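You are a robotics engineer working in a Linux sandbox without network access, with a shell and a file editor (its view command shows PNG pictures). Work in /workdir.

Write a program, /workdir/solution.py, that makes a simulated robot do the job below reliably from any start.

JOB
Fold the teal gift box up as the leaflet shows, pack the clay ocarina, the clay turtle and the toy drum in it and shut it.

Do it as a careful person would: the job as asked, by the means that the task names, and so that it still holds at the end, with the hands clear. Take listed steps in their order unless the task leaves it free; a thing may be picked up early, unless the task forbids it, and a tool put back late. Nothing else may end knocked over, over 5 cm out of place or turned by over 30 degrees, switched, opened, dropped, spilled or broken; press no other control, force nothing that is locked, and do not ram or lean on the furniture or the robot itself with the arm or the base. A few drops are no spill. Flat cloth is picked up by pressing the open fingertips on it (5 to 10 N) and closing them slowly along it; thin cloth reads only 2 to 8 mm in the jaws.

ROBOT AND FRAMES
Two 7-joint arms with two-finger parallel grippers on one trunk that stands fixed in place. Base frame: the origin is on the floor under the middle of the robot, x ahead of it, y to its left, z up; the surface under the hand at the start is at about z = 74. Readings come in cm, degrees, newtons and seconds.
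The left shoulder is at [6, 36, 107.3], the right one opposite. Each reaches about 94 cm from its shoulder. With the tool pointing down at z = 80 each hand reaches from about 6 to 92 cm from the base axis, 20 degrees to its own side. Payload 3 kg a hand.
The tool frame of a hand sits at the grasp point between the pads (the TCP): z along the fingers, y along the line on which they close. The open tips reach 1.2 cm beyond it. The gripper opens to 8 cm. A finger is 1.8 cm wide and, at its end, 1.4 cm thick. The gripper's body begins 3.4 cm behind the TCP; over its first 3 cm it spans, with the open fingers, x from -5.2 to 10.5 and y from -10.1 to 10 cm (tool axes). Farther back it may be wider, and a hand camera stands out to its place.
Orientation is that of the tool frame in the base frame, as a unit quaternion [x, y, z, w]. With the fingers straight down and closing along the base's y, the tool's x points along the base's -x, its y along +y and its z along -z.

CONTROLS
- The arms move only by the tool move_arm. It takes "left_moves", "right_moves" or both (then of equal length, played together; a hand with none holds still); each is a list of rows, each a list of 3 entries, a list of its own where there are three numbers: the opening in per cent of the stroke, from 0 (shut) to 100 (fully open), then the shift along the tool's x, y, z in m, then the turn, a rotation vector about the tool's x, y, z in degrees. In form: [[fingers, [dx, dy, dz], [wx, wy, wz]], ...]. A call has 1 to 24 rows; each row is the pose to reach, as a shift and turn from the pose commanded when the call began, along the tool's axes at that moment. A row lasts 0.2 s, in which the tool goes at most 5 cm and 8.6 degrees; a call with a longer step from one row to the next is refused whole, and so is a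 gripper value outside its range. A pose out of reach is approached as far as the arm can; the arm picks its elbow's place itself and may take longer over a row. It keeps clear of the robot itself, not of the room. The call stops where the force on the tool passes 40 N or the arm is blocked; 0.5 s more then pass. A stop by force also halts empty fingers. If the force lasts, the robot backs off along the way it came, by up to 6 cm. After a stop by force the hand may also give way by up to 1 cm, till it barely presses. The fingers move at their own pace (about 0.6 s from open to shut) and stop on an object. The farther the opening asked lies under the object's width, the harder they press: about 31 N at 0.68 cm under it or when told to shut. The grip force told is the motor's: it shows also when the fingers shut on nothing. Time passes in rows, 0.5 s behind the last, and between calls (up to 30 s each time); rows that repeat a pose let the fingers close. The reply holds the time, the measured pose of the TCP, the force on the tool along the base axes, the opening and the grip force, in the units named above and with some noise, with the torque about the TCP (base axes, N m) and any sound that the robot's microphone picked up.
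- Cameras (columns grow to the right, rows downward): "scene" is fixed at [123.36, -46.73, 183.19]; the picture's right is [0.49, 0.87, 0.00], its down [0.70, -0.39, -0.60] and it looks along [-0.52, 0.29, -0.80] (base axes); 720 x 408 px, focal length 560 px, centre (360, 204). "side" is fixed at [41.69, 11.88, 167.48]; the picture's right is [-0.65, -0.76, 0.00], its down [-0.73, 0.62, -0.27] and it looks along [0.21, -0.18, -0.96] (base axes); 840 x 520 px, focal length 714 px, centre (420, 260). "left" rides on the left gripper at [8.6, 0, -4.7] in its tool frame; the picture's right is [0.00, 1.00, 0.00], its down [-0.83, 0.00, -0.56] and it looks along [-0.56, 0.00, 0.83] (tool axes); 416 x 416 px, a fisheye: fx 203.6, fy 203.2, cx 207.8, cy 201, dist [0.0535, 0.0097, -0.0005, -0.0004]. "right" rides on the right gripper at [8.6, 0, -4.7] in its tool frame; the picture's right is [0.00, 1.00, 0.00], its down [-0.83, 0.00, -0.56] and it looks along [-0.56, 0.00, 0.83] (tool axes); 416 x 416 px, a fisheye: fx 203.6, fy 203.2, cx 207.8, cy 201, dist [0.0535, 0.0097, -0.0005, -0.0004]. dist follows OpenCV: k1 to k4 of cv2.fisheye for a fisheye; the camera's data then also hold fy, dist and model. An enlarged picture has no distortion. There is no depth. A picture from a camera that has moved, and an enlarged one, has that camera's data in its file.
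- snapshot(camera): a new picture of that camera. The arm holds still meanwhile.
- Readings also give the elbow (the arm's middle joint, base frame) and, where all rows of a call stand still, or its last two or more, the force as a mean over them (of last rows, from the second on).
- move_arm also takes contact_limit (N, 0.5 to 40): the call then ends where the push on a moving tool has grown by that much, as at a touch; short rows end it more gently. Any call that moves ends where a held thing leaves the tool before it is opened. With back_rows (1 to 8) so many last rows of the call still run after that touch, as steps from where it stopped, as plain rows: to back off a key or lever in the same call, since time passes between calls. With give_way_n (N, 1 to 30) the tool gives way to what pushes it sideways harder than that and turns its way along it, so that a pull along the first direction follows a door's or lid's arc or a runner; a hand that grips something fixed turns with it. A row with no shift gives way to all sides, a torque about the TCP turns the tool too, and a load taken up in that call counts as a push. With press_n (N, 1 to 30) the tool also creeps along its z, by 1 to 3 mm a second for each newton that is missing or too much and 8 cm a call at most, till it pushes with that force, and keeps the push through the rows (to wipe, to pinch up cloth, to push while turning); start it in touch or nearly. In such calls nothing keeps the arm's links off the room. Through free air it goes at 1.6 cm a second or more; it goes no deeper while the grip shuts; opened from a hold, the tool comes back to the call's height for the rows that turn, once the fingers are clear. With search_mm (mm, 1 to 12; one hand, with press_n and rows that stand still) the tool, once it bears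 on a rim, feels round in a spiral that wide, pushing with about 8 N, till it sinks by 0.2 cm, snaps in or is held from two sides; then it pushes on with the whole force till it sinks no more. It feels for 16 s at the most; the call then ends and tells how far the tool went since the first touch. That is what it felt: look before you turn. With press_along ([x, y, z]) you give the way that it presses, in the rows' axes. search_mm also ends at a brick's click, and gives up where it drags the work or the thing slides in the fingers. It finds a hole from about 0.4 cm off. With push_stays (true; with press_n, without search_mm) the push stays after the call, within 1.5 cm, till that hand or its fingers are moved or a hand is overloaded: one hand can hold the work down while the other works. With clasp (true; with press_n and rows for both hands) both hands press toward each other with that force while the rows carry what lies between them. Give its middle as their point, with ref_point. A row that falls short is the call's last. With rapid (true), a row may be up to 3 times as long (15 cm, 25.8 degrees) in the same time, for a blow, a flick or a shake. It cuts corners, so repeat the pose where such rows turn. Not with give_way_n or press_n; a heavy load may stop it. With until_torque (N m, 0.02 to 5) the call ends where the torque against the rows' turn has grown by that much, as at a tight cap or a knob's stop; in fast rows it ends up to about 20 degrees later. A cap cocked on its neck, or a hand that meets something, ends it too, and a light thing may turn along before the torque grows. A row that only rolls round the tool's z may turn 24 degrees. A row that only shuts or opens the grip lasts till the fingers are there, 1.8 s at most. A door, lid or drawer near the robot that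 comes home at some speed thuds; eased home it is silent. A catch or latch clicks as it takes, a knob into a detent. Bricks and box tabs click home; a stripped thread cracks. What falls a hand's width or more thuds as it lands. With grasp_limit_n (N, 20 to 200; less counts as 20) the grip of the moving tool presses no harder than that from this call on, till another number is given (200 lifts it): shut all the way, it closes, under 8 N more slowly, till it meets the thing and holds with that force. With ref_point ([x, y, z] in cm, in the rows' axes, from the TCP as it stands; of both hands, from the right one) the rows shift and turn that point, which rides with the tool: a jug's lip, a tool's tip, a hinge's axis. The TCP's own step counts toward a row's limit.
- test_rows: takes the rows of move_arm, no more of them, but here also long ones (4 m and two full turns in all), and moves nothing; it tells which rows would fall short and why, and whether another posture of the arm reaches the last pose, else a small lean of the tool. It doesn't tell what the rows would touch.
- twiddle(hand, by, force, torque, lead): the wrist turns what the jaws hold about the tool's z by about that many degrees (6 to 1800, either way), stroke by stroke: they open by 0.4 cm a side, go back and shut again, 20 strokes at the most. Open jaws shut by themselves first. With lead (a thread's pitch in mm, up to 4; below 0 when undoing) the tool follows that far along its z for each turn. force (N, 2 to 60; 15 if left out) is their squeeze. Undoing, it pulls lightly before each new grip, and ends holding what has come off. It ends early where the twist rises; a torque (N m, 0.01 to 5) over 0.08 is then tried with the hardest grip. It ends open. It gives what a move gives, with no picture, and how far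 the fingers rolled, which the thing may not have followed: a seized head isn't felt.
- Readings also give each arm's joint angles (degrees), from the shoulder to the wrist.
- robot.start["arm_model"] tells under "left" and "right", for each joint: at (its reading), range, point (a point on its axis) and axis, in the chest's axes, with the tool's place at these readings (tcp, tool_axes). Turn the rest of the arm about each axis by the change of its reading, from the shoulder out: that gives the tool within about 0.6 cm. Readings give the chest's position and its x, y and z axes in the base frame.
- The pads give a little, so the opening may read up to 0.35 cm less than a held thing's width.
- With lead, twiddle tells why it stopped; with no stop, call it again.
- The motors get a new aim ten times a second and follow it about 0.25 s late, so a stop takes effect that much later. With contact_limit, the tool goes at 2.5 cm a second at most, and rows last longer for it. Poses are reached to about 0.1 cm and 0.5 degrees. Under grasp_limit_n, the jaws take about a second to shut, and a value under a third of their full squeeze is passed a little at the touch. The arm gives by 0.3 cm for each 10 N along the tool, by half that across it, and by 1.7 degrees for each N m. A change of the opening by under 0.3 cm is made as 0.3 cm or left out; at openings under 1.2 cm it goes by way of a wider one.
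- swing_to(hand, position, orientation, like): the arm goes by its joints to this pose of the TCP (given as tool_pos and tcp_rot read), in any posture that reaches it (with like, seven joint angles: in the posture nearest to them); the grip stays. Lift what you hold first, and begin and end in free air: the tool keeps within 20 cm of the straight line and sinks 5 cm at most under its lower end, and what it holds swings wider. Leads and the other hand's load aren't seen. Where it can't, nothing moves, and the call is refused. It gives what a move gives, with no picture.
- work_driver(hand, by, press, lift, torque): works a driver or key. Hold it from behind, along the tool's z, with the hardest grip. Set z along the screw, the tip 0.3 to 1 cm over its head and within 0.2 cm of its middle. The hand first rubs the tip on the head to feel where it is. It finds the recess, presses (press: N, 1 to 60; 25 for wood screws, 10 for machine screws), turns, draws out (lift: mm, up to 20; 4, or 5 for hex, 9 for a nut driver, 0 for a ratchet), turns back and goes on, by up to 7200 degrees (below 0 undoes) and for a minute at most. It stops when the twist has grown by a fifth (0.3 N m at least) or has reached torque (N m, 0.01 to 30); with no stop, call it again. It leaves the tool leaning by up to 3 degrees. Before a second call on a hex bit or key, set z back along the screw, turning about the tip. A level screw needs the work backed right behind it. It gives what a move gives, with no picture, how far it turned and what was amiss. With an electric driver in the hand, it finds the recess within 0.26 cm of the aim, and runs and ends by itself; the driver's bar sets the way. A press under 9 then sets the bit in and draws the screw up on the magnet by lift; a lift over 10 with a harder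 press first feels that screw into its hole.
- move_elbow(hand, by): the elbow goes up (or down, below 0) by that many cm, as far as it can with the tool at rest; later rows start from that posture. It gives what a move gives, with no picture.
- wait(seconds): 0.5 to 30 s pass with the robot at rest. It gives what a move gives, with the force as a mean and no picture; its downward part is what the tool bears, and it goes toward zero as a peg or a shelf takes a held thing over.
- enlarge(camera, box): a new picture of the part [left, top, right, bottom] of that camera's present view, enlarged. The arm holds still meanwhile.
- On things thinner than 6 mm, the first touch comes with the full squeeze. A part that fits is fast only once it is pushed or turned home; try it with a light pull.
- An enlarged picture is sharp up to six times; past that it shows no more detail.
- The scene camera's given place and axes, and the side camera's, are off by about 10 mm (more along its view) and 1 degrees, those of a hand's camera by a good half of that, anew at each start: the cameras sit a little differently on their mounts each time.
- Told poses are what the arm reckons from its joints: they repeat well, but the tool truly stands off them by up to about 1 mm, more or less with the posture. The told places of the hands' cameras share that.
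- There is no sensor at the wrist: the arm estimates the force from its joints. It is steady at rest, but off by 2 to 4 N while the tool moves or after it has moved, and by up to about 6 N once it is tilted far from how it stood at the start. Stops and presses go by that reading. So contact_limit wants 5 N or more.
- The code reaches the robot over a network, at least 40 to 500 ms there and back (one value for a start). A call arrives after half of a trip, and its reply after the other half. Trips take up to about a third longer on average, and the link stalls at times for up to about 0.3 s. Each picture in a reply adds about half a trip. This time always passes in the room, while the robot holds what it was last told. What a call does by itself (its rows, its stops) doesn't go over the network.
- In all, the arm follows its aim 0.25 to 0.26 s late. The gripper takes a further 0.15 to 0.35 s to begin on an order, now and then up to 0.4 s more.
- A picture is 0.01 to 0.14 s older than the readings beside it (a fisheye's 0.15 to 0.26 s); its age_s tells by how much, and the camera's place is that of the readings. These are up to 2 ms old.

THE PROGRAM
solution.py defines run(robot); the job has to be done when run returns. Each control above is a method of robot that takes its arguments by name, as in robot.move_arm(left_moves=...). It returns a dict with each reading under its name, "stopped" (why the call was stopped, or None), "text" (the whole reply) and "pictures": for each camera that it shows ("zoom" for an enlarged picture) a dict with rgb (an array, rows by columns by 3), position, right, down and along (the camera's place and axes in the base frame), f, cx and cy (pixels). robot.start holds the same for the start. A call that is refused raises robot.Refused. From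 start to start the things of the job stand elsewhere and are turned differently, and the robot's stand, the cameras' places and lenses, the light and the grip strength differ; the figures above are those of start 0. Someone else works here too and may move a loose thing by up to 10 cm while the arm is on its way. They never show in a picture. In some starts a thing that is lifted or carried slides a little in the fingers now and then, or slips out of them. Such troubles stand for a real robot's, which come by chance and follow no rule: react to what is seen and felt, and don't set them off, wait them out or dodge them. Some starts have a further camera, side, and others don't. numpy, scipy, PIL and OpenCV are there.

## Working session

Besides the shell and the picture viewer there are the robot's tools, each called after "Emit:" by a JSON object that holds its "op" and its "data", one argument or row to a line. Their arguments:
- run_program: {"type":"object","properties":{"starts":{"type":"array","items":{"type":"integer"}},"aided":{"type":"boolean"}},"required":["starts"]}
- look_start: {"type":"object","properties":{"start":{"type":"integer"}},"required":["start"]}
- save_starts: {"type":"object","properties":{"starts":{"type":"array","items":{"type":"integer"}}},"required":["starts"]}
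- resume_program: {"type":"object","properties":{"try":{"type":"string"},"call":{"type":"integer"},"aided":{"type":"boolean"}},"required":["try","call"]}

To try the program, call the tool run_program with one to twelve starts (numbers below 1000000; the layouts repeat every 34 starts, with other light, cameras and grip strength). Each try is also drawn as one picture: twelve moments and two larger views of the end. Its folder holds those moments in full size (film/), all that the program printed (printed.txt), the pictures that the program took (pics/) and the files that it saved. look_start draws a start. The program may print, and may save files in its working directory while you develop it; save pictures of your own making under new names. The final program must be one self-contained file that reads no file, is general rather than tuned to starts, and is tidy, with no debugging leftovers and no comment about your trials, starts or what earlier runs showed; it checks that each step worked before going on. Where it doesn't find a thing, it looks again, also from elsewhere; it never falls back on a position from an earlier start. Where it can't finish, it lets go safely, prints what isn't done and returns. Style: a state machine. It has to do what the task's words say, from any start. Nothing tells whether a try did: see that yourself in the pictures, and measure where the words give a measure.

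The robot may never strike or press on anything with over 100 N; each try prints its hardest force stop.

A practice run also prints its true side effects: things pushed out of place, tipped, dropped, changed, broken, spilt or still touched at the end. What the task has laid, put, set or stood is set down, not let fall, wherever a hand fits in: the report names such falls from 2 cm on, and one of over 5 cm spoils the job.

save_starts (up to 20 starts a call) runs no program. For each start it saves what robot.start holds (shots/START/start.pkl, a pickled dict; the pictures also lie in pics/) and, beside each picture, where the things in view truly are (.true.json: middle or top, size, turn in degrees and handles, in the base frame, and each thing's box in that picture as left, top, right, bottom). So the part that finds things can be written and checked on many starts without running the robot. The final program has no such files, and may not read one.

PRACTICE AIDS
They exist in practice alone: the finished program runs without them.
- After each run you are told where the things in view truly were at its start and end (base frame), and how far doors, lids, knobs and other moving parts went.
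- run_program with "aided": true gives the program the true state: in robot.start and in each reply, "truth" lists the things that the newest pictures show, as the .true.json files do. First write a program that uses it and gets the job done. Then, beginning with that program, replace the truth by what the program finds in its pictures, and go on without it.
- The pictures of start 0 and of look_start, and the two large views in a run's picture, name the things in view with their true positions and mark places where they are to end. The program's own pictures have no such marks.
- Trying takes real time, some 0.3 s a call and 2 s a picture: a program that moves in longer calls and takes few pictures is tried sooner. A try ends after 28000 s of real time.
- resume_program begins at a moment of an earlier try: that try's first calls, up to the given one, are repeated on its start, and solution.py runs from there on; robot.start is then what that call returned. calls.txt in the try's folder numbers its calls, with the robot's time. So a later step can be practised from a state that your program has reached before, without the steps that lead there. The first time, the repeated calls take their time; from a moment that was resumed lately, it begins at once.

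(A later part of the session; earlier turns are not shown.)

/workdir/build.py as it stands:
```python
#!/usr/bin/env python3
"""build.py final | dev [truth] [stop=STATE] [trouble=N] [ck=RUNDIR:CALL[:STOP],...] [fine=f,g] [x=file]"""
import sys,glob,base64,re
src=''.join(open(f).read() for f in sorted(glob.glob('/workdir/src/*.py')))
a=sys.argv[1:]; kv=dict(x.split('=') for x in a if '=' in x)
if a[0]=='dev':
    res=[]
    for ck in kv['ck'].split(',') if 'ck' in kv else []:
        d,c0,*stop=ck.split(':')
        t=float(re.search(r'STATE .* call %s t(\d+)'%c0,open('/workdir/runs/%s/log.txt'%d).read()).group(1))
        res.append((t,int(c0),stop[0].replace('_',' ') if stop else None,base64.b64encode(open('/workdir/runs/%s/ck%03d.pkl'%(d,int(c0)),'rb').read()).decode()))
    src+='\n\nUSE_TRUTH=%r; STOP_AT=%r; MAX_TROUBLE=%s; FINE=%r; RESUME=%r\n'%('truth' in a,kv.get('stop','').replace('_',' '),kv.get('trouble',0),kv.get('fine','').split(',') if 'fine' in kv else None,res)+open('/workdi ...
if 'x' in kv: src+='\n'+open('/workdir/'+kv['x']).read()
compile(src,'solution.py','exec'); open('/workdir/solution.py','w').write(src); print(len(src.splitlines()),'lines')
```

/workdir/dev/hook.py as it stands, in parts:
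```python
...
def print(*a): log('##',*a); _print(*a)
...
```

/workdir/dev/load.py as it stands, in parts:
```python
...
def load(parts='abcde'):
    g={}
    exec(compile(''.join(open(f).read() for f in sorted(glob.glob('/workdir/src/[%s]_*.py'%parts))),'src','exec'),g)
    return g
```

```bash
cd /workdir && cat dev/hook.py; ls runs/068_start83 | head -30; grep -n "STATE shut" runs/068_*/log.txt; grep -h -A7 "STATE shut" runs/068_*/log.txt | grep -E "swing_lid" | cut -c1-140
```

```text
# ======== development hook (not part of the final program)
import pickle, base64, traceback, time
np.set_printoptions(precision=2, suppress=True, linewidth=200)
LOG=open('log.txt','w',buffering=1)
_print=print
def log(*a): LOG.write(' '.join(str(x) for x in a)+'\n')
def print(*a): log('##',*a); _print(*a)
SHORT={n:''.join(w[0] for w in n.split()) for n in CREASES}; SHORT.update({'lid':'l','flap':'f'})
class Spy:
    def __init__(s,robot):
        s.r=robot; s.start=robot.start; s.Refused=robot.Refused; s.T={}; s.fresh=set(); s.n=0; s.job=None; s.take(robot.start); s.time=robot.start.get('time_s',0)
    def take(s,r):
        for t in r.get('truth',[]): s.T[t['name']]=t; s.fresh.add(t['name'])
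        s.time=r.get('time_s',getattr(s,'time',0)); return r
    def folds(s,only=None):
        b=s.T.get('teal gift box'); out={}
        if not b: return out
        for n,t in s.T.items():
            if 'now' in t and n.startswith('teal gift box ') and (only is None or n in only):
                k=n[14:].replace('lid wing','wing').replace('lid flap','flap')
                if b['yaw']>0: k=k.replace('left','L').replace('right','left').replace('L','right')
                out[k]=t['now']
        return out
    def enlarge(s,**k): s.n+=1; return s.take(s.r.enlarge(**k))
    def swing_to(s,**k):
        s.n+=1; a=s.job.arms.reply[k['hand']+'_joint angles']; r=s.take(s.r.swing_to(**k)); log('  %d t%.0f swing'%(s.n,s.time),k['hand'],a,r[k['hand']+'_joint angles'],r['stopped'] or ''); return r
    def test_rows(s,**k): s.n+=1; return s.r.test_rows(**k)
    def wait(s,**k): s.n+=1; return s.take(s.r.wait(**k))
    def move_arm(s,**k):
        s.n+=1; before=s.folds(); r=s.take(s.r.move_arm(**k)); j=s.job; o=''
        who=[f.name for f in traceback.extract_stack()[:-1] if f.name not in ('go','move','_send','run','<module>','state','<genexpr>')][-2:]
        for h in HANDS:
            if h+'_moves' in k or np.linalg.norm(r[h+'_contact_force'])>30:
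                F=j.box or Frame(0,0); R=Rotation.from_quat(r[h+'_tcp_rot']).as_matrix()
                o+=' %s(%.2f %.2f %.2f|%.0f %.0f %.0f|%.1f)'%(h[0].upper(),*F.local(vec(*r[h+'_tool_pos'])+TIP*R[:,2]),*vec(*r[h+'_contact_force'])@F.axes,r[h+'_opening'])
        b=s.T.get('teal gift box')
        if b and j.box:
            p=j.box.local(b['centre'])
            if abs(p[:2]).max()>0.25 or b.get('tilt'): o+=' box %.1f %.1f t%s'%(*p[:2],b.get('tilt'))
        for n in ('leaflet',*KINDS):
            c=s.T.get(n,{}).get('centre'); l=s.__dict__.setdefault('at',{}).setdefault(n,c) or c; s.at[n]=l
            if c and np.hypot(c[0]-l[0],c[1]-l[1])>(0.15 if n=='leaflet' else 0.6): o+=' MOVED %s %.1f %.1f'%(n.split()[-1],c[0]-l[0],c[1]-l[1]); s.at[n]=c
        o+=' '+' '.join('%s=%.0f'%(SHORT[n],a) for n,a in s.folds().items() if abs(a-before.get(n,0))>2)
        ex=[l for l in r['text'].split('\n') if l.strip() and not l.startswith(('time_s','left_','right_','chest','left joints','right joints','stops so far'))]
        if 'out of reach' in r['text'] or 'leant' in r['text']: o+=' q %s %s'%(r['left_joint angles'],r['right_joint angles'])
        ex=[l[:150] for l in ex if 'as much' not in l and 'press_n' not in k or l.startswith('heard')]
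        if r['stopped'] and ('blocked' in r['stopped'] or 'passed its' in r['stopped']): log('FULL',repr(r['text']))
        log('  %d t%.0f'%(s.n,s.time),'/'.join(who)+('*' if r['stopped'] else ''),o,*ex)
        return r
def run(robot):
    spy=Spy(robot); job=Job(spy); spy.job=job; state0='survey'; looks=[]
    stop_at=STOP_AT; globals()['JOB']=job
    if RESUME and spy.time>5:
        _,spy.n,stop,data=min(RESUME,key=lambda r:abs(r[0]-spy.time)); stop_at=stop or STOP_AT
        st=pickle.loads(base64.b64decode(data)); state0=st['state']; job.mounts=st['mounts']; job.loose=st['loose']; job.box=Box(*st['stand'],st['folds'])
        job.toys={n:Toy(*t) for n,t in st['toys'].items()}; job.desk=Desk.__new__(Desk); job.desk.__dict__.update(st['desk']); job.arms.clicks=st['clicks']; job.arms.upset=st.get('upset',False)
    view0=job.view
    def view(hand,part=WIDE):
        r=spy.enlarge(camera=hand,box=part); p=r['pictures']['zoom']; v=View(hand,p,job.arms.measured(hand).axes); v.mount(job.mounts[hand])
        v.raw=dict(hand=hand,picture=p,axes=v.tool_axes,mount=job.mounts[hand],n=spy.n)
        if part!=WIDE or job.desk is None: pickle.dump(dict(v.raw,truth=dict(spy.T)),open('view%03d.pkl'%spy.n,'wb'))
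        return v
    job.view=view
    match0=job.match
    def match(views):
        t=time.process_time(); b=match0(views); tb=spy.T.get('teal gift box'); tf=spy.folds()
        pickle.dump(dict(views=[v.raw for v in views],stand=job.box.stand,folds=job.box.folds,expected=job.expected,loose=job.loose,truth=dict(spy.T),true_folds=tf),open('look%03d.pkl'%spy.n,'wb'))
        o='LOOK %d (%.1f %.1f %.1f) mis %.3f cpu %.1f'%(spy.n,*b.stand,misfit(views,b),time.process_time()-t)
        if tb: o+=' err %.2f %.2f %.1f'%(*b.local(tb['centre'])[:2],(b.stand[2]-tb['yaw']+180)%360-180)
        log(o,' '.join('%s=%.0f%s'%(SHORT[n],b.folds[n],'/%.0f'%tf[n] if n in tf else '') for n in job.loose))
        if USE_TRUTH and tb:
            good=np.abs(b.local(tb['centre'])[:2]).max()<0.35 and abs((b.stand[2]-tb['yaw']+180)%360-180)<1.3
            return Box(*(b.stand if good else (*tb['centre'][:2],tb['yaw'])),{**b.folds,**tf})
        return b
    job.match=match
    send0=job.arms._send
    def send(rows,o):
        r=send0(rows,o)
        for h,p in rows.items():
            a=job.arms.aim[h]; off=np.linalg.norm(a.place-p[-1].place); t=np.degrees(Rotation.from_matrix(a.axes.T@p[-1].axes).magnitude())
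            if not o and (off>0.25 or t>0.5): log('     resync',h,'%.2f %.1f'%(off,t))
        return r
    job.arms._send=send
    see0=job.see_toys
    def see(views):
        out=see0(views); log('TOYS',*['%s%s(%.1f %.1f)%s'%(n[-7:].split()[-1][:3],'' if n in out else '?',*job.box.local(t.place)[:2],'e%.1f'%np.linalg.norm(t.place[:2]-spy.T[n]['centre'][:2]) if n in spy.T else '') for n,t in job.toys.items()]); return out
    job.see_toys=see
    def wrap(name):
        fn=getattr(job,name.replace(' ','_'))
        def state():
            log('STATE',name,'call',spy.n,'t%.0f'%spy.time)
            if job.desk: pickle.dump(dict(state=name,mounts=job.mounts,loose=job.loose,stand=job.box.stand,folds=job.box.folds,toys={n:tuple(t) for n,t in job.toys.items()},desk=job.desk.__dict__,clicks=job.arms.clicks),open('ck%03d.pkl'%spy.n,'wb'))
            nxt=fn()
            if name=='survey': log('DESK',job.desk.near,job.desk.right,job.box.stand,job.mounts,spy.T.get('teal gift box'))
            return 'done' if nxt==stop_at else nxt
        setattr(job,name.replace(' ','_'),state)
    for name in VISITS: wrap(name)
    if FINE:
        move0=job.arms.move
        def move(ways,step=4.5,turn=8.0,**o):
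            if o or not any(f.name in FINE for f in traceback.extract_stack()[-3:]): return move0(ways,step,turn,**o)
            rows=job.arms._rows(ways,step,turn,job.arms.aim); n=len(next(iter(rows.values())))
            for i in range(0,n,3): job.arms._send({h:p[i:i+3] for h,p in rows.items()},o)
            return False
        job.arms.move=move
    if MAX_TROUBLE:
        go0=job.let_go; count=[0]
        def let_go():
            go0(); count[0]+=1
            if count[0]>=MAX_TROUBLE:
                try: job.look()
                except Failed: pass
                raise StopIteration
        job.let_go=let_go
    try: job.run(state0)
    except StopIteration: log('STOPPED')
    except Exception: log(traceback.format_exc()); raise
    log('END t%.0f'%spy.time,' '.join('%s=%.0f'%(SHORT[n],a) for n,a in spy.folds().items()))
calls.txt
ck011.pkl
ck031.pkl
ck054.pkl
ck076.pkl
ck095.pkl
ck113.pkl
ck135.pkl
ck149.pkl
ck169.pkl
ck182.pkl
ck191.pkl
ck216.pkl
ck235.pkl
ck264.pkl
ck293.pkl
ck311.pkl
ck329.pkl
ck347.pkl
ck359.pkl
ck387.pkl
ck396.pkl
ck420.pkl
film
film.png
log.txt
look022.pkl
look031.pkl
look054.pkl
look076.pkl
runs/068_start69/log.txt:367:STATE shut call 330 t735
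runs/068_start69/log.txt:379:STATE shut call 341 t759
runs/068_start69/log.txt:405:STATE shut call 365 t822
runs/068_start71/log.txt:369:STATE shut call 335 t674
runs/068_start71/log.txt:396:STATE shut call 359 t730
runs/068_start73/log.txt:368:STATE shut call 332 t748
runs/068_start73/log.txt:378:STATE shut call 341 t768
runs/068_start73/log.txt:406:STATE shut call 365 t832
runs/068_start75/log.txt:361:STATE shut call 329 t667
runs/068_start75/log.txt:371:STATE shut call 338 t685
runs/068_start75/log.txt:400:STATE shut call 362 t742
runs/068_start77/log.txt:497:STATE shut call 438 t911
runs/068_start77/log.txt:509:STATE shut call 448 t932
runs/068_start77/log.txt:535:STATE shut call 471 t993
runs/068_start79/log.txt:412:STATE shut call 371 t848
runs/068_start79/log.txt:437:STATE shut call 394 t909
runs/068_start81/log.txt:404:STATE shut call 367 t860
runs/068_start81/log.txt:415:STATE shut call 376 t885
runs/068_start81/log.txt:442:STATE shut call 400 t952
runs/068_start83/log.txt:390:STATE shut call 347 t848
runs/068_start83/log.txt:403:STATE shut call 359 t887
runs/068_start83/log.txt:433:STATE shut call 387 t959
runs/068_start83/log.txt:443:STATE shut call 396 t982
runs/068_start83/log.txt:469:STATE shut call 420 t1053
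  346 t771 swing_lid/send  L(2.96 27.09 11.02|0 1 -0|2.0) 
  347 t776 swing_lid/send  L(3.02 11.42 19.31|-1 3 0|3.4) bw=74 l=7 f=65
  348 t780 swing_lid/send  L(2.97 0.81 16.95|1 2 1|3.7) l=28 f=60
  340 t684 swing_lid/send  L(3.10 27.02 11.07|-1 1 1|2.0) f=50
  341 t690 swing_lid/send  L(3.10 11.51 19.30|1 2 3|3.4) rbe=89 bw=73 l=7 f=66
  346 t780 swing_lid/send  L(3.11 26.86 10.99|-1 1 0|2.0) f=53
  347 t786 swing_lid/send  L(3.08 11.40 19.23|-1 2 2|3.4) rbe=89 l=7 f=66
  343 t696 swing_lid/send  L(2.70 26.73 11.25|-0 1 2|2.0) f=54
  344 t702 swing_lid/send  L(3.18 11.31 19.34|-3 1 -0|3.4) rbe=89 bw=75 l=7 f=64
  453 t944 swing_lid/send  L(3.11 26.93 11.09|-2 2 0|2.0) 
  454 t950 swing_lid/send  L(3.05 11.40 19.12|-1 2 3|3.3) rbe=89 bw=73 l=7 f=69
  455 t954 swing_lid/send  L(3.04 0.76 16.80|-2 2 2|3.6) l=28 f=62
  376 t861 swing_lid/send  L(2.87 26.70 11.45|-2 4 0|2.0) 
  377 t867 swing_lid/send  L(2.92 11.41 19.30|-1 2 -0|3.4) bw=74 l=7 f=64
  378 t871 swing_lid/send  L(2.96 0.77 16.94|-1 3 2|3.7) l=28 f=60
  381 t899 swing_lid/send  L(2.99 27.26 11.24|3 -1 0|2.0) 
  382 t904 swing_lid/send  L(3.06 12.10 19.26|2 -2 1|3.4) l=6 f=67
  364 t901 swing_lid/send  L(2.89 26.78 11.09|1 2 2|2.5) 
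  365 t906 swing_lid/send  L(2.88 11.37 19.19|-0 2 0|3.3) 
  366 t910 swing_lid/send  L(2.86 0.74 16.90|0 2 2|3.6) bw=23
  401 t996 swing_lid/send  L(3.03 29.21 6.75|-0 3 -0|2.0) f=57
  402 t1002 swing_lid/send  L(2.96 15.86 18.56|0 2 3|3.1) l=6 rbe=88 f=66
  403 t1007 swing_lid/send  L(3.05 0.74 16.93|1 1 2|3.4) l=26 rbe=90 f=64
```

```bash
cd /workdir && ./build.py dev trouble=2 ck=068_start83:359:done fine=swing_lid && sed -n 358,372p runs/068_start83/calls.txt | cut -c1-260
```

```text
1738 lines
358 887.5 s enlarge
359 888.2 s enlarge
360 892.2 s move_arm
361 894.3 s move_arm
362 896.1 s move_arm
363 897.8 s move_arm
364 900.8 s move_arm
365 906.5 s move_arm
366 910.5 s move_arm
367 912.0 s move_arm
368 915.1 s move_arm
369 920.8 s move_arm
370 924.5 s move_arm
371 926.4 s move_arm
372 930.6 s move_arm
```

Emit:
{"op": "resume_program", "data": {
  "try": "068_start83",
  "call": 359,
  "aided": true
}}

```text
start 83: the program ran to its end; ended at 1025 s after 69 calls; force stops 2, the hardest at 40 N; side effects: none; picture: runs/069_start83/film.png
truly, at the start (base frame, cm): teal gift box middle [53.0, -5.7, 74.1], turned -92.0 degrees; clay ocarina middle [66.3, 11.3, 75.1], turned 101.0 degrees; teal gift box inside top [53.1, -5.7, 74.3], turned -92.0 degrees; clay turtle middle [57.2, 10.2, 75.1], turned 64.0 degrees; toy drum middle [46.3, 12.6, 75.1], turned 154.0 degrees; leaflet middle [55.0, 27.4, 87.3], turned 2.0 degrees; teal gift box right back ear middle [62.3, -16.3, 74.1], turned to 0.0 degrees (shut 90.0, open 0.0); teal gift box right side middle [52.6, -15.9, 74.1], turned to -0.0 degrees (shut 90.0, open 0.0); teal gift box back wall middle [62.7, -6.1, 74.1], turned to -0.0 degrees (shut 90.0, open 0.0); teal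 gift box right lid wing middle [71.9, -15.6, 74.1], turned to 0.0 degrees (shut 90.0, open 0.0); teal gift box right front ear middle [42.9, -15.6, 74.1], turned to -0.0 degrees (shut 90.0, open 0.0); teal gift box lid middle [71.9, -6.4, 74.1], turned to 0.0 degrees (shut 90.0, open 0.0); teal gift box front wall middle [43.3, -5.4, 74.1], turned to -0.0 degrees (shut 90.0, open 0.0); teal gift box wall top middle [40.4, -5.3, 74.1], turned to -0.0 degrees (shut 90.0, open 0.0); teal gift box left back ear middle [63.0, 4.1, 74.1], turned to 0.0 degrees (shut 90.0, open 0.0); teal gift box left side middle [53.4, 4.5, 74.1], turned to -0.0 degrees (shut 90.0, open 0.0)
truly, at the end (base frame, cm): teal gift box middle [60.1, -8.7, 74.1], turned 98.0 degrees; clay ocarina middle [57.4, -6.0, 75.4], turned 98.0 degrees; teal gift box inside top [60.0, -8.7, 74.3], turned 98.0 degrees; clay turtle middle [58.6, -11.4, 75.4], turned 94.0 degrees; toy drum middle [62.5, -8.4, 75.4], turned 93.0 degrees; teal gift box left lid wing middle [49.8, -17.9, 85.0], turned to 75.4 degrees (shut 90.0, open 0.0); teal gift box lid flap middle [45.8, -10.7, 92.0], turned to 51.9 degrees (shut 90.0, open 0.0); teal gift box right lid wing middle [47.8, -3.1, 85.1], turned to 89.8 degrees (shut 90.0, open 0.0); teal gift box lid middle [47.1, -10.5, 84.1], turned to 21.5 degrees (shut 90.0, open 0.0); teal gift box left side middle [61.2, -16.3, 76.7], turned to 88.7 degrees (shut 90.0, open 0.0); teal gift box right side middle [59.1, -1.1, 76.7], turned to 89.5 degrees (shut 90.0, open 0.0); teal gift box left back ear middle [53.8, -14.5, 76.8], turned to 85.7 degrees (shut 90.0, open 0.0); leaflet middle [55.0, 27.4, 87.3], turned 2.0 degrees; teal gift box right back ear middle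 [52.5, -4.9, 76.7], turned to 86.6 degrees (shut 90.0, open 0.0); teal gift box wall top middle [66.9, -7.7, 79.3], turned to 83.3 degrees (shut 90.0, open 0.0); teal gift box left front ear middle [67.6, -12.5, 76.8], turned to 89.9 degrees (shut 90.0, open 0.0)
truly, parts that move: teal gift box right back ear turns from 90 (shut) to 0 (open) degrees: 0 at the start, -50.1 to 162.7 on the way, 86.6 at the end; teal gift box right side turns from 90 (shut) to 0 (open) degrees: -0 at the start, -9 to 153.2 on the way, 89.5 at the end; teal gift box back wall turns from 90 (shut) to 0 (open) degrees: -0 at the start, -0.3 to 90.5 on the way, 64.8 at the end; teal gift box right lid wing turns from 90 (shut) to 0 (open) degrees: 0 at the start, 0 to 171.6 on the way, 89.8 at the end; teal gift box right front ear turns from 90 (shut) to 0 (open) degrees: -0 at the start, -50.2 to 162.5 on the way, 89.6 at the end; teal gift box lid turns from 90 (shut) to 0 (open) degrees: 0 at the start, -0.8 to 42.6 on the way, 21.5 at the end; teal gift box front wall turns from 90 (shut) to 0 (open) degrees: -0 at the start, -0 to 90.2 on the way, 89.5 at the end; teal gift box wall top turns from 90 (shut) to 0 (open) degrees: -0 at the start, -0 to 97.8 on the way, 83.3 at the end
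Trouble with shut: stopped in row 7 (left hand): the force on the tool passed its limit at 40 N (the readings are from after the stop); the commanded pose is now the measured one
Trouble with shut: stopped in row 8 (left hand): the force on the tool passed its limit at 40 N (the readings are from after the stop); the commanded pose is now the measured one
```

```bash
cd /workdir && cut -c1-190 runs/069_start83/log.txt | grep -v -E "views_from|rise/|resync|^FULL|TOYS"
```

```text
STATE shut call 359 t888
  360 t892 hold_tray/send  R(-12.34 -3.50 16.07|-1 -0 -0|8.0) rfe=90 iw=96 fw=90 lfe=90
  361 t894 hold/send  R(-12.33 -3.47 6.09|-2 -1 0|8.0) 
  362 t896 touch/send*  R(-12.30 -3.47 5.58|-2 -1 1|8.0) 
  363 t897 press/send  R(-12.27 -3.58 5.37|-4 2 13|8.0) 
  364 t899 swing_lid/send  L(8.93 18.40 23.62|1 1 -0|5.5) 
  365 t901 swing_lid/send  L(2.95 28.36 19.34|1 0 1|2.0) 
  366 t903 swing_lid/send  L(2.91 26.87 11.24|1 1 1|2.0) f=51
  367 t904 swing_lid/send  L(2.98 25.30 12.97|0 2 0|2.0) 
  368 t906 swing_lid/send  L(2.98 23.52 14.50|-0 2 2|2.0) f=56
  369 t907 swing_lid/send  L(2.96 21.84 15.90|1 1 1|2.3) 
  370 t909 swing_lid/send  L(2.96 20.00 17.04|0 3 2|2.6) 
  371 t910 swing_lid/send  L(2.99 18.00 17.94|-1 2 0|2.9) f=60
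  372 t912 swing_lid/send  L(2.99 15.85 18.57|1 1 2|3.2) f=62
  373 t914 swing_lid/send  L(3.04 13.59 19.13|2 1 2|3.2) bw=69
  374 t916 swing_lid/send  L(3.00 11.43 19.28|1 2 2|3.5) bw=74
  375 t917 swing_lid/send  L(2.99 9.15 19.26|2 2 2|3.5) bw=80
  376 t919 swing_lid/send  L(3.01 6.89 18.94|-0 2 1|3.5) bw=86
  377 t920 swing_lid/send  L(2.99 4.75 18.46|3 2 2|3.5) l=11 bw=90
  378 t922 swing_lid/send  L(2.97 2.75 17.81|1 1 2|3.5) f=62 l=20
  379 t923 swing_lid/send  L(2.99 0.74 16.94|1 -0 3|3.5) l=27
  380 t925 swing_lid/send  R(-18.73 -5.88 8.30|-2 -1 -0|8.0) lbe=90
  381 t926 swing_lid/send  L(2.92 -0.63 16.12|2 2 4|3.5) l=33
  382 t928 swing_lid/send  L(2.99 -1.92 15.17|1 1 4|3.5) l=40
  383 t929 swing_lid/send  L(2.94 -2.96 14.42|2 6 10|3.5) box -0.1 -0.3 t0 f=76
  384 t931 swing_lid/send  L(2.83 -3.68 14.07|3 8 20|3.6) box -0.2 -1.1 t0 MOVED ocarina 0.8 0.1 MOVED turtle 0.8 0.0 MOVED drum 0.9 0.0 f=84
  385 t936 tuck_flap/send  R(-22.02 14.07 12.03|-1 -0 0|8.0) box -0.2 -1.1 t0 rw=78
  386 t940 tuck_flap/send  R(-0.03 10.03 3.95|-1 -0 2|8.0) box -0.2 -1.1 t0 
  387 t942 tuck_flap/send  R(0.02 8.10 3.96|-0 1 0|8.0) box -0.2 -1.1 t0 rs=88
  388 t944 tuck_flap/send*  L(2.81 -3.91 13.73|1 1 6|3.5) box -0.2 -1.5 t0 f=93 stopped in row 7 (left hand): the force on the tool passed its limit at 40 N (the readings are from after the 
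## Trouble with shut: stopped in row 7 (left hand): the force on the tool passed its limit at 40 N (the readings are from after the stop); the commanded pose is now the measured one
  389 t946 free/send  L(2.81 -3.87 16.56|0 1 1|3.3) box -0.1 -1.5 t0 f=60 l=37
  390 t948 free/send  R(-0.03 8.05 6.90|1 0 1|8.0) box -0.1 -1.5 t0 
  393 t955 swing left [-3.4, 6.9, 34.2, 117.4, -4.9, 56.7, -56.8] [15.8, 6.2, 14.4, 116.8, -2.0, 57.2, -58.8] 
  394 t959 swing right [-67.2, 64.5, 102.9, 122.9, -61.7, 86.6, -32.1] [15.4, -3.2, 0.0, 128.2, -0.1, 55.1, -74.4] 
LOOK 396 (57.8 -7.9 93.8) mis 0.051 cpu 0.3 err -0.30 0.11 -1.2 bw=50/66 l=16/21 f=109/50 lw=99/90 rw=79/76
STATE shut call 396 t959
  397 t964 hold_tray/send  R(-12.34 -3.56 15.97|-2 -0 0|8.0) box -0.3 0.1 t0 
  398 t966 hold/send  R(-12.27 -3.57 6.23|-2 -1 1|8.0) box -0.3 0.1 t0 bw=46
  399 t968 touch/send*  R(-12.29 -3.58 5.57|-2 -1 1|8.0) box -0.3 0.1 t0 
  400 t970 press/send  R(-12.24 -3.70 5.46|-4 4 14|8.0) 
  401 t972 swing_lid/send  L(8.07 11.28 27.23|1 0 2|6.0) 
  402 t973 swing_lid/send  L(2.99 17.89 22.79|1 1 1|2.0) 
  403 t975 swing_lid/send  L(2.92 16.39 18.84|1 1 1|2.0) f=54
  404 t976 swing_lid/send  L(2.98 14.16 19.13|-0 2 1|2.0) f=58 l=25
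  405 t978 swing_lid/send  L(2.94 12.04 19.23|1 0 1|2.3) f=60
  406 t980 swing_lid/send  L(2.97 10.27 19.33|1 2 3|2.9) 
  407 t982 swing_lid/send  L(2.95 8.42 19.10|1 -0 3|3.7) 
  408 t984 swing_lid/send  L(2.95 6.13 18.73|2 1 3|3.7) l=31
  409 t985 swing_lid/send  L(2.98 3.98 18.24|1 2 1|3.7) 
  410 t987 swing_lid/send  L(3.02 2.02 17.46|2 1 3|3.7) f=60 l=34
  411 t988 swing_lid/send  L(2.98 0.70 16.94|1 -1 3|3.7) 
  412 t990 swing_lid/send  R(-18.69 -5.96 8.27|-1 -1 0|8.0) box -0.3 0.0 t0 bw=82
  413 t991 swing_lid/send  L(2.99 -0.65 16.06|2 0 1|3.7) box -0.3 0.0 t0 f=63 l=38
  414 t992 swing_lid/send  L(2.97 -1.84 15.15|-1 1 2|3.7) box -0.3 0.0 t0 f=66 l=41
  415 t994 swing_lid/send  L(3.00 -3.06 14.33|1 2 8|3.7) box -0.3 -0.4 t0 MOVED drum 0.8 -0.3 f=74
  416 t996 swing_lid/send  L(2.88 -3.74 13.96|1 6 19|3.6) box -0.4 -1.1 t0 MOVED ocarina 1.0 0.0 MOVED turtle 0.9 0.0 f=84
  417 t1002 tuck_flap/send  R(-22.05 14.08 11.90|-0 -2 0|8.0) box -0.4 -1.1 t0 
  418 t1006 tuck_flap/send  R(0.02 10.05 3.96|1 1 1|8.0) box -0.4 -1.1 t0 bw=90
  419 t1008 tuck_flap/send  R(0.02 8.12 3.98|0 1 1|8.0) box -0.4 -1.1 t0 
  420 t1010 tuck_flap/send*  L(2.84 -3.98 13.64|1 -0 8|3.5) box -0.3 -1.6 t0 MOVED drum 1.0 -0.1 f=96 stopped in row 8 (left hand): the force on the tool passed its limit at 40 N (the readin
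## Trouble with shut: stopped in row 8 (left hand): the force on the tool passed its limit at 40 N (the readings are from after the stop); the commanded pose is now the measured one
  421 t1012 free/send  L(2.85 -3.88 16.54|2 1 1|3.1) box -0.3 -1.7 t0 f=62 l=38 bw=88
  422 t1013 free/send  R(0.05 8.11 6.99|-0 0 -1|8.0) box -0.3 -1.7 t0 
  425 t1020 swing left [3.6, 9.0, 27.2, 114.3, -5.1, 57.6, -53.0] [10.9, 8.5, 19.6, 114.2, -3.6, 57.7, -54.0] 
  426 t1024 swing right [-65.2, 59.5, 98.7, 117.9, -59.0, 82.9, -40.5] [7.2, 1.5, 6.8, 122.8, -0.1, 55.6, -79.8] 
LOOK 428 (60.2 -8.4 97.3) mis 0.050 cpu 0.3 err -0.27 0.12 -0.7 bw=48/65 l=20/22 f=132/52 lw=98/90 rw=78/75
STOPPED
END t1024 rw=75 lw=90 lbe=87 rbe=86 rs=89 ls=90 f=52 l=22 bw=65 wt=83 rfe=90 iw=96 fw=90 lfe=90
```

View /workdir/runs/069_start83/film.png

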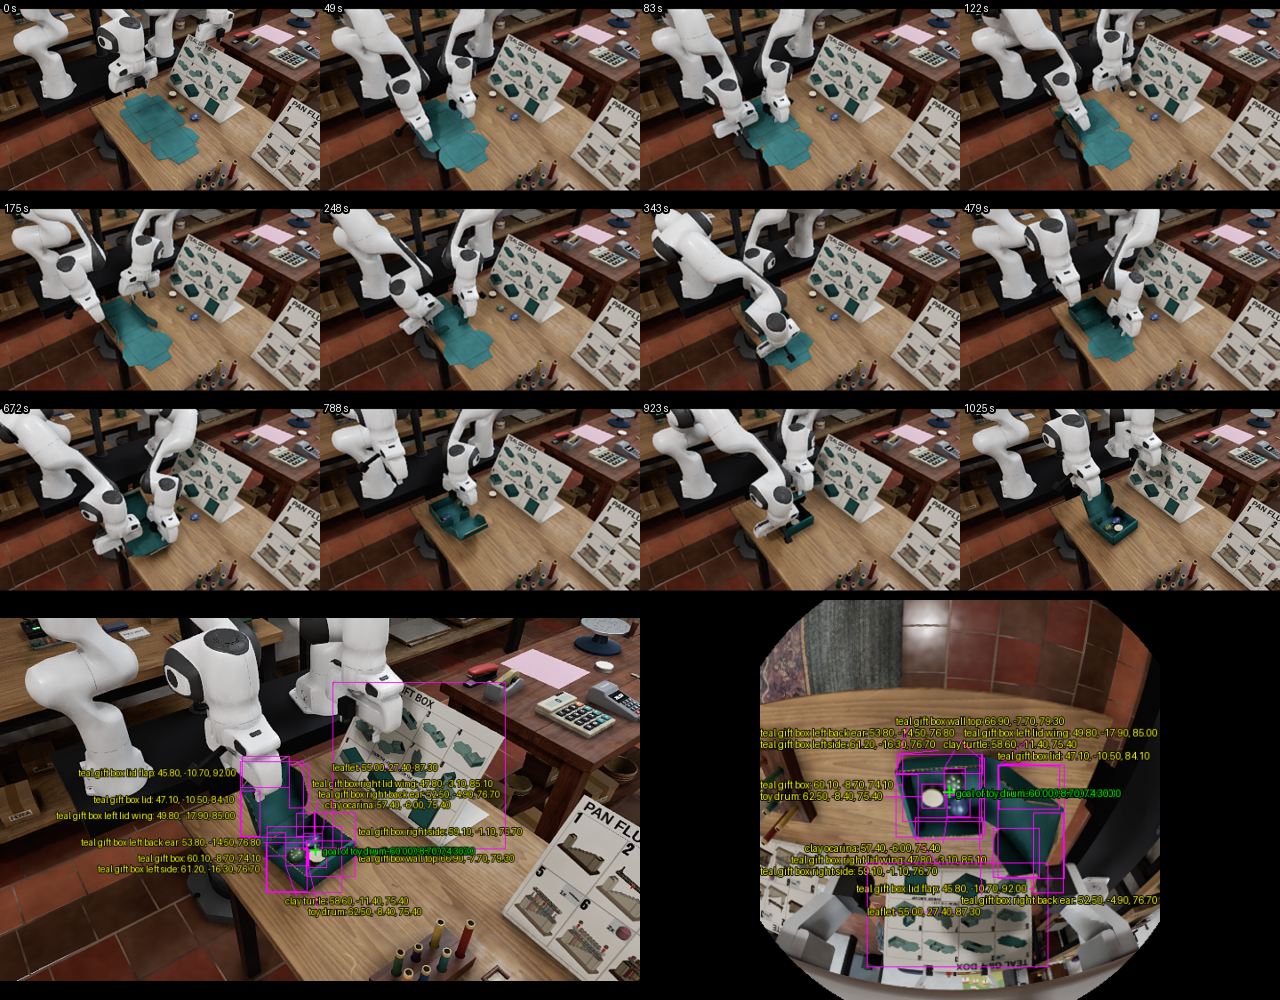

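```bash
cd /workdir; for r in runs/068_* runs/065_*; do echo "$r $(grep -E '^LOOK' $r/log.txt | grep rw= | tail -2 | head -1 | grep -o 'bw=.*') | $(grep -E 'push_over' $r/log.txt | grep -oE '(lw|rw)=1[5-9][0-9]' | tr '\n' ' ')"; done; awk '/STATE wings/{f=1} /STATE pack/{f=0} f' runs/068_start83/log.txt | cut -c1-150 | grep -v -E "views_from|rise/|resync|^FULL|TOYS" | head -40; python3 - <<'E'
import pickle,glob,numpy as np
f=sorted(glob.glob('/workdir/runs/068_start71/look*.pkl'))
for g in (f[0],f[-1]):
    d=pickle.load(open(g,'rb')); T=d['truth']; b=T['teal gift box']; c=np.array(b['centre']); a=np.radians(b['yaw']); R=np.array([[np.cos(a),-np.sin(a),0],[np.sin(a),np.cos(a),0],[0,0,1]])
    print(g,b)
    for n,t in T.items():
        if 'now' in t: print(n[14:],np.round((np.array(t['centre'])-c)@R,2),t.get('size'),t['now'])
E
```

```text
runs/068_start69 bw=25/26 l=1/-0 f=49/49 lw=92/88 rw=91/89 | lw=171 rw=171 
runs/068_start71 bw=27/26 l=-1/-1 f=48/47 lw=93/88 rw=89/88 | lw=171 rw=171 
runs/068_start73 bw=26/26 l=-0/-1 f=49/49 lw=95/89 rw=91/89 | lw=171 rw=171 
runs/068_start75 bw=28/27 l=-2/-1 f=48/48 lw=91/88 rw=89/88 | lw=172 rw=171 
runs/068_start77 bw=26/26 l=0/-0 f=47/48 lw=93/89 rw=89/89 | lw=172 rw=171 
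runs/068_start79 bw=27/27 l=1/-0 f=50/49 lw=93/89 rw=91/90 | lw=171 rw=172 
runs/068_start81 bw=26/26 l=-1/-1 f=49/49 lw=93/89 rw=90/90 | lw=171 rw=172 
runs/068_start83 bw=15/15 l=-2/-3 f=47/48 lw=94/90 rw=87/86 | lw=169 rw=172 
runs/065_start38 bw=27/28 l=1/-1 f=48/48 lw=93/89 rw=90/90 | lw=171 rw=172 
runs/065_start40 bw=27/26 l=-1/-1 f=50/49 lw=92/89 rw=91/88 | lw=172 rw=171 
runs/065_start50 bw=27/27 l=-0/-1 f=50/48 lw=95/88 rw=90/89 | lw=171 rw=172 
runs/065_start57 bw=27/27 l=-1/-1 f=50/48 lw=94/89 rw=92/89 | lw=171 rw=172 
runs/065_start61 bw=87/87 l=88/88 f=90/91 lw=130/89 rw=114/88 | lw=171 rw=170 
runs/065_start63 bw=25/26 l=1/-1 f=47/48 lw=92/89 rw=91/89 | lw=172 rw=172 
runs/065_start67 bw=27/27 l=-1/-1 f=50/48 lw=95/89 rw=89/88 | lw=172 rw=171 
runs/065_start68 bw=1/-0 l=18/21 f=39/39 lw=86/84 rw=90/88 | lw=170 rw=171 
STATE wings call 235 t582
  236 t586 swing left [23.4, 10.8, 13.1, 110.7, -3.0, 58.7, -52.4] [0.5, 13.3, 37.7, 110.5, -9.7, 59.1, -47.8] 
  237 t587 swing right [-12.6, -7.7, 20.1, 132.9, 3.7, 54.5, -84.3] [-27.1, -9.0, 34.5, 133.2, 6.5, 54.2, -86.2] 
  238 t592 hold_lid/send  R(-4.72 19.44 1.41|0 0 1|4.0) box -0.3 0.6 t21 
  239 t593 hold/send  R(-4.75 19.47 1.11|-1 0 -0|4.0) box -0.3 0.7 t23 
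  240 t595 touch/send*  R(-4.83 19.48 0.41|-0 0 1|4.0) box -0.3 0.9 t27 
  241 t596 press/send  R(-4.81 19.50 0.36|-3 -7 25|4.0) box -0.3 0.9 t27 
  242 t600 fold_wing/send  L(14.84 20.08 3.93|0 -2 1|0.0) box -0.3 0.9 t27 
  243 t603 fold_wing/send  L(14.98 20.14 4.04|0 -0 0|0.0) box -0.3 0.9 t27 
  244 t605 lift_edge/send  L(13.86 20.14 1.49|0 -1 2|0.0) box -0.3 0.9 t27 
  245 t607 touch/send  L(13.62 20.13 0.30|1 1 2|0.0) box -0.3 0.9 t27 
  246 t610 touch/send  L(13.63 20.15 -0.07|1 -1 6|0.0) box -0.3 0.9 t27 
  247 t611 lift_edge/send  L(13.51 20.14 -0.04|0 -1 1|0.0) box -0.3 0.9 t27 
  248 t614 touch/send*  L(12.76 20.10 0.04|3 -2 2|0.0) box -0.3 0.9 t27 
  249 t615 lift_edge/send  L(12.73 20.18 0.00|7 -4 4|0.0) box -0.3 1.0 t27 
  250 t616 lift_edge/send  L(12.68 20.24 0.00|9 -5 4|0.0) box -0.3 1.0 t27 
  251 t620 lift_edge/send  L(11.40 20.31 2.66|9 -3 2|0.0) box -0.2 1.0 t27 lw=43
  252 t622 lift_edge/send  L(13.78 20.23 1.90|1 -1 1|0.0) box -0.2 1.0 t27 lw=18
  253 t626 push_over/send  L(12.02 20.18 0.29|1 -1 1|0.0) box -0.2 1.0 t27 
  254 t631 push_over/send  L(5.59 20.29 2.33|3 -0 3|0.0) box -0.2 1.0 t27 lw=138
  255 t633 push_over/send  L(4.67 20.27 0.71|0 -3 3|0.0) box -0.2 1.0 t27 lw=169
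  256 t636 push_over/send  L(8.82 20.24 3.07|1 -2 1|0.0) box -0.2 1.0 t27 lw=88
  257 t639 fold_wing/send  L(17.91 14.00 15.99|1 -1 0|0.0) box -0.2 1.0 t27 
  258 t643 release_lid/send  R(-4.69 12.87 12.96|1 1 1|4.0) box 0.3 -0.6 t0 
  261 t648 swing left [6.2, 12.7, 31.3, 110.2, -7.5, 58.9, -50.0] [22.0, 11.2, 14.5, 110.4, -3.4, 58.7, -52.7] 
  262 t650 swing right [-35.0, -10.0, 42.3, 132.9, 8.0, 55.1, -87.1] [-13.4, -8.1, 21.1, 133.3, 3.7, 54.1, -84.0] 
LOOK 264 (45.2 -13.3 266.2) mis 0.041 cpu 0.3 err -0.33 0.04 -0.8 bw=26/26 l=0/-1 f=50/49 lw=88/88 rw=2/1
STATE wings call 264 t650
  265 t654 swing left [21.9, 11.4, 14.6, 110.2, -3.3, 58.8, -52.8] [1.9, 13.5, 36.1, 110.2, -9.2, 59.2, -48.8] 
  266 t655 swing right [-13.4, -8.0, 21.2, 133.3, 3.8, 54.2, -84.1] [-27.4, -9.0, 34.8, 133.1, 6.6, 54.4, -86.2] 
  267 t660 hold_lid/send  L(4.63 19.59 1.63|2 -1 2|4.0) box -0.3 0.5 t20 
  268 t662 hold/send  L(4.62 19.61 1.29|2 -1 0|4.0) box -0.3 0.6 t22 
  269 t664 touch/send*  L(4.70 19.64 0.33|2 -2 2|4.0) box -0.3 0.9 t26 
  270 t665 press/send  L(4.69 19.67 0.28|8 -11 24|4.1) box -0.3 0.9 t26 
  271 t669 fold_wing/send  R(-14.93 20.17 3.93|-1 1 2|0.0) box -0.3 0.9 t26 
  272 t672 fold_wing/send  R(-14.95 20.19 4.06|-1 -0 0|0.0) box -0.3 0.9 t26 
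  273 t674 lift_edge/send  R(-13.90 20.21 1.50|-0 1 0|0.0) box -0.3 0.9 t26 
  274 t676 touch/send  R(-13.70 20.20 0.36|-1 -1 1|0.0) box -0.3 0.9 t26 
  275 t679 touch/send*  R(-13.64 20.22 0.00|-1 1 3|0.0) box -0.3 0.9 t26 
  276 t680 lift_edge/send  R(-13.55 20.19 0.02|-1 0 1|0.0) box -0.3 0.9 t26 
/workdir/runs/068_start71/look020.pkl {'name': 'teal gift box', 'centre': [55.6, -9.6, 74.2], 'size': [15.3, 14.3, 0.3], 'yaw': 90.0, 'tilt': 0, 'foot_top_z': [74.0, 74.3]}
left side [-10.3   0.1  -0.1] None -1.2
left front ear [-10.3  -9.7  -0.1] None 0.1
left back ear [-10.2   9.8  -0.1] None 0.1
front wall [-0.1 -9.7  0. ] None 0.3
back wall [-0.   9.7  0. ] None -0.1
wall top [ -0.1 -12.6   0. ] None -0.0
right back ear [10.2  9.6  0. ] None 0.1
inner wall [ -0.2 -15.5   0. ] None -0.0
right side [10.2 -0.1  0. ] None 0.4
left lid wing [-9.  19.3  0. ] None 0.0
right front ear [10.1 -9.8  0. ] None 0.2
right lid wing [ 9.2 19.2  0. ] None 0.1
lid [ 0.1 18.9  0. ] None 0.1
/workdir/runs/068_start71/look359.pkl {'name': 'teal gift box', 'centre': [62.1, 2.0, 74.1], 'size': [15.3, 14.3, 0.3], 'yaw': 86.0, 'tilt': 0, 'foot_top_z': [74.0, 74.3]}
left side [-7.62 -0.03  2.6 ] None 90.4
left front ear [-4.73 -6.95  2.6 ] None 89.6
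left back ear [-4.78  6.78  2.6 ] None 89.5
front wall [ 0.   -7.22  2.6 ] None 89.5
back wall [-0.    7.22  2.6 ] None 87.6
wall top [-0.02 -6.92  5.2 ] None 84.9
right back ear [4.73 6.85 2.6 ] None 89.5
inner wall [ 0.05 -6.51  2.7 ] None 94.2
right side [7.62 0.03 2.6 ] None 89.6
left lid wing [-7.25  0.4   3.  ] None 88.1
right front ear [ 4.79 -6.88  2.6 ] None 89.6
right lid wing [7.28 0.51 3.  ] None 88.1
lid [-0.05  0.7   4.9 ] None 94.4
lid flap [ 0.02 -6.01  2.6 ] None 85.4
```

```bash
cd /workdir && cat dev/f8.py | head -60; grep -E "lw=|rw=" runs/023_start2/log.txt | cut -c1-200 | head -30; ls runs/023*
```

```text
def holder(B,g,y):
    s=SG[g]; H=lambda z:B.P((s*4.4,y,z),90-90*s,s*10,0,5)
    B.go(g,H(9),H(2)); z=B.hold(g,H(0.6),24); B.log('held %.2f'%z)
def fold(B,h,T,edge,length,tag):
    """T(d,z,a): pose with the inner tip corner at distance d, height z"""
    B.go(h,T(edge+1.5,9,0),T(edge+0.8,1.5,0),T(edge+0.6,0.03,0))
    d0=B.cmd[h][0].copy(); out=T(edge+1.6,0.03,0)[0]-d0
    B.go(h,T(edge-1,0.03,0),contact_limit=5,step=0.15); B.log(tag+' edge')
    e=edge+0.6+(B.meas(h)[0]-d0)@out; hinge=e-length
    def A(a):
        r=length+np.interp(a,[0,30,70,110],[-0.25,-0.3,-0.7,-1.2])
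        return T(hinge+r*cosd(a)+0.15*sind(a),0.18+r*sind(a)-0.15*cosd(a),a)
    B.go(h,A(0))
    for a0,a1,da in ((0,30,3),(30,54,3),(54,90,4),(90,130,5),(130,165,5)):
        B.go(h,*[A(a) for a in np.arange(a0+da,a1+1,da)]); B.log('a%d'%a1)
    B.press(h,8,False); B.log('press')
    B.r.wait(seconds=1.5)
    B.go(h,*[A(a) for a in np.arange(160,59,-10)]); B.go(h,B.up(h,5)); B.log('off')
def run(robot):
    B=Bot(robot); P=B.P
    holder(B,'left',17)
    fold(B,'right',lambda d,z,a:P((-4.4,d,z+0.16),180,-10,np.interp(a,[10,50,100,150],[0,15,10,0]),0,(0,-1.25)),29.9,4.3,'flap')
    for h in ('left','right'):
        s=SG[h]; g=OTHER[h]
        holder(B,g,19); B.go(h,B.up(h,9))
        def T(d,z,a):
            t=np.interp(a,[50,95],[0,1])
            return P((s*d,20.2,z),90-90*s*t,s*np.interp(a,[10,50,95],[0,15,10]),0,0,(-s*(1.25-0.35*t+0.3*sind(180*t)),0))
        fold(B,h,T,11.47,4.28,'wing')
    B.go('left',B.up('left',9))
    B.path(left=[P((18,8,14),90)],right=[P((-18,8,14),90)]); B.look((0,12,3),50); B.log('end')
held 0.45 t297 L(4.38 17.00 0.40|2 4 25|5.0) R(-17.97 -3.76 14.05|1 -1 1|0.0) box 56.2 -3.8 74.2 91.0 0 lbe=83 lfe=90 ls=89 rbe=83 rlw=1 rs=89 wt=88
flap edge t302 L(4.37 16.99 0.41|2 4 23|5.0) R(-4.38 31.21 0.24|2 1 0|0.0) box 56.3 -3.7 74.2 91.0 0 iw=92 lbe=83 ls=89 rbe=83 rfe=90 rlw=1 rs=89
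a30 t306 L(4.34 16.94 0.39|2 4 23|5.0) R(-4.44 30.45 2.01|1 0 0|0.0) box 56.3 -3.7 74.2 91.0 0 iw=92 lbe=83 ls=89 rbe=83 rfe=90 rlw=1 rs=89
a54 t308 L(4.34 16.94 0.39|2 4 23|5.0) R(-4.31 29.20 2.98|0 -1 -0|0.0) box 56.3 -3.7 74.2 91.0 0 iw=92 lbe=83 ls=89 rbe=83 rfe=90 rlw=1 rs=89
a90 t310 L(4.34 16.94 0.39|2 4 23|5.0) R(-4.34 27.01 3.48|1 -1 -0|0.0) box 56.3 -3.7 74.2 91.0 0 iw=92 lbe=83 ls=89 rbe=83 rfe=90 rlw=1 rs=89
a130 t313 L(4.33 16.93 0.39|2 4 23|5.0) R(-4.40 25.01 2.70|1 -1 2|0.0) box 56.3 -3.7 74.2 91.0 0 iw=92 lbe=83 ls=89 rbe=83 rfe=90 rlw=1 rs=89
a165 t315 L(4.33 16.93 0.38|3 5 25|5.0) R(-4.35 23.97 1.27|3 1 2|0.0) box 56.3 -3.7 74.2 91.0 0 iw=92 lbe=83 ls=89 rbe=83 rfe=90 rlw=1 rs=89
press t316 L(4.33 16.93 0.38|2 4 25|5.0) R(-4.43 23.92 0.82|1 0 2|0.0) box 56.3 -3.7 74.2 91.0 0 iw=92 lbe=83 ls=89 rbe=83 rfe=90 rlw=1 rs=89
off t322 L(4.33 16.93 0.39|2 4 22|5.0) R(-4.25 28.88 8.18|2 -0 0|0.0) box 56.4 -3.7 74.2 91.0 0 iw=92 lbe=83 ls=89 rbe=83 rfe=90 rlw=1 rs=89
held 0.44 t328 L(4.33 16.93 0.38|2 4 25|5.0) R(-4.44 18.91 0.39|-1 4 25|5.0) box 56.4 -3.7 74.2 91.0 0 iw=92 lbe=83 ls=89 rbe=83 rfe=90 rlw=1 rs=89
wing edge t335 L(12.88 20.16 0.01|0 1 -0|0.0) R(-4.44 18.90 0.39|-0 4 23|5.0) box 56.4 -3.7 74.2 91.0 0 iw=92 lbe=83 lfe=90 ls=89 rbe=83 rlw=1 rs=89
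a30 t339 L(12.25 20.21 1.81|4 -0 -2|0.0) R(-4.44 18.90 0.39|-1 5 23|5.0) box 56.3 -3.7 74.2 91.0 0 iw=92 lbe=83 lfe=90 llw=1 ls=89 rbe=83 rlw=28 rs=89
a54 t341 L(11.18 20.06 3.00|9 -2 7|0.0) R(-4.46 18.90 0.39|-2 4 24|5.0) box 56.3 -3.7 74.2 91.0 0 iw=92 lbe=83 lfe=90 llw=1 ls=89 rbe=83 rlw=50 rs=89
a90 t345 L(8.56 20.17 3.34|1 -1 0|0.0) R(-4.46 18.90 0.39|-1 4 23|5.0) box 56.3 -3.7 74.2 91.0 0 iw=92 lbe=83 lfe=90 llw=1 ls=89 rbe=83 rlw=87 rs=89
a130 t348 L(6.32 20.19 2.51|2 -2 2|0.0) R(-4.46 18.90 0.39|-1 4 24|5.0) box 56.3 -3.7 74.2 91.0 0 iw=92 lbe=83 lfe=90 llw=1 ls=89 rbe=83 rlw=128 rs=89
a165 t350 L(5.22 20.19 1.05|0 -3 5|0.0) R(-4.46 18.90 0.39|-1 4 24|5.0) box 56.3 -3.7 74.2 91.0 0 iw=92 lbe=83 lfe=90 llw=1 ls=89 rbe=83 rlw=162 rs=89
press t351 L(5.14 20.22 0.79|-2 -2 4|0.0) R(-4.46 18.90 0.39|-1 4 23|5.0) box 56.3 -3.7 74.2 91.0 0 iw=92 lbe=83 lfe=90 llw=1 ls=89 rbe=83 rlw=168 rs=89
off t358 L(10.76 20.22 7.78|-1 -0 -1|0.0) R(-4.46 18.89 0.39|-2 4 24|5.0) box 56.3 -3.7 74.2 91.0 0 iw=92 lbe=83 lfe=90 llw=1 ls=89 rbe=83 rlw=95 rs=89
held 0.43 t365 L(4.44 19.00 0.38|3 2 24|5.0) R(-4.46 18.89 0.39|-1 3 23|5.0) box 56.4 -3.7 74.2 91.0 0 iw=92 lbe=83 lfe=90 llw=1 ls=89 rbe=83 rlw=95 rs=89
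wing edge t372 L(4.44 19.00 0.38|3 2 24|5.0) R(-12.77 20.15 0.04|-0 -0 -0|0.0) box 56.4 -3.7 74.2 91.0 0 iw=92 lbe=83 llw=1 ls=89 rbe=83 rfe=90 rlw=95 rs=89
a30 t376 L(4.44 19.00 0.38|5 3 25|5.0) R(-12.17 20.17 1.85|-4 -2 -2|0.0) box 56.3 -3.7 74.2 91.0 0 iw=92 lbe=83 llw=29 ls=89 rbe=83 rfe=90 rlw=95 rs=89
a54 t378 L(4.44 19.00 0.38|4 2 24|5.0) R(-11.04 20.01 2.98|-10 -2 7|0.0) box 56.3 -3.7 74.2 91.0 0 iw=92 lbe=83 llw=50 ls=89 rbe=83 rfe=90 rlw=95 rs=89
a90 t382 L(4.47 19.01 0.38|4 3 24|5.0) R(-8.45 20.15 3.32|-4 -1 1|0.0) box 56.3 -3.7 74.2 91.0 0 iw=92 lbe=83 llw=87 ls=89 rbe=83 rfe=90 rlw=95 rs=89
a130 t384 L(4.46 19.00 0.38|4 3 25|5.0) R(-6.29 20.16 2.48|-5 -1 1|0.0) box 56.3 -3.7 74.2 91.0 0 iw=92 lbe=83 llw=127 ls=89 rbe=83 rfe=90 rlw=95 rs=89
a165 t386 L(4.46 19.00 0.38|4 3 24|5.0) R(-5.16 20.18 0.99|-3 -2 4|0.0) box 56.3 -3.7 74.2 91.0 0 iw=92 lbe=83 llw=163 ls=89 rbe=83 rfe=90 rlw=95 rs=89
press t388 L(4.46 19.00 0.38|4 3 25|5.0) R(-5.10 20.17 0.78|-0 -1 5|0.0) box 56.3 -3.7 74.2 91.0 0 iw=92 lbe=83 llw=167 ls=89 rbe=83 rfe=90 rlw=95 rs=89
off t396 L(4.46 19.00 0.38|4 2 25|5.0) R(-10.56 20.20 7.80|0 -1 -0|0.0) box 56.3 -3.7 74.2 91.0 0 iw=92 lbe=83 llw=95 ls=89 rbe=83 rfe=90 rlw=95 rs=89
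end t401 L(18.05 7.94 13.96|-2 -0 0|0.0) R(-18.03 7.88 13.99|1 1 -1|0.0) box 56.3 -3.7 74.2 91.0 0 iw=92 lbe=83 llw=95 ls=89 rbe=83 rfe=90 rlw=95 rs=89 wt=88
calls.txt
film
film.png
log.txt
pics
printed.txt
solution.py
```

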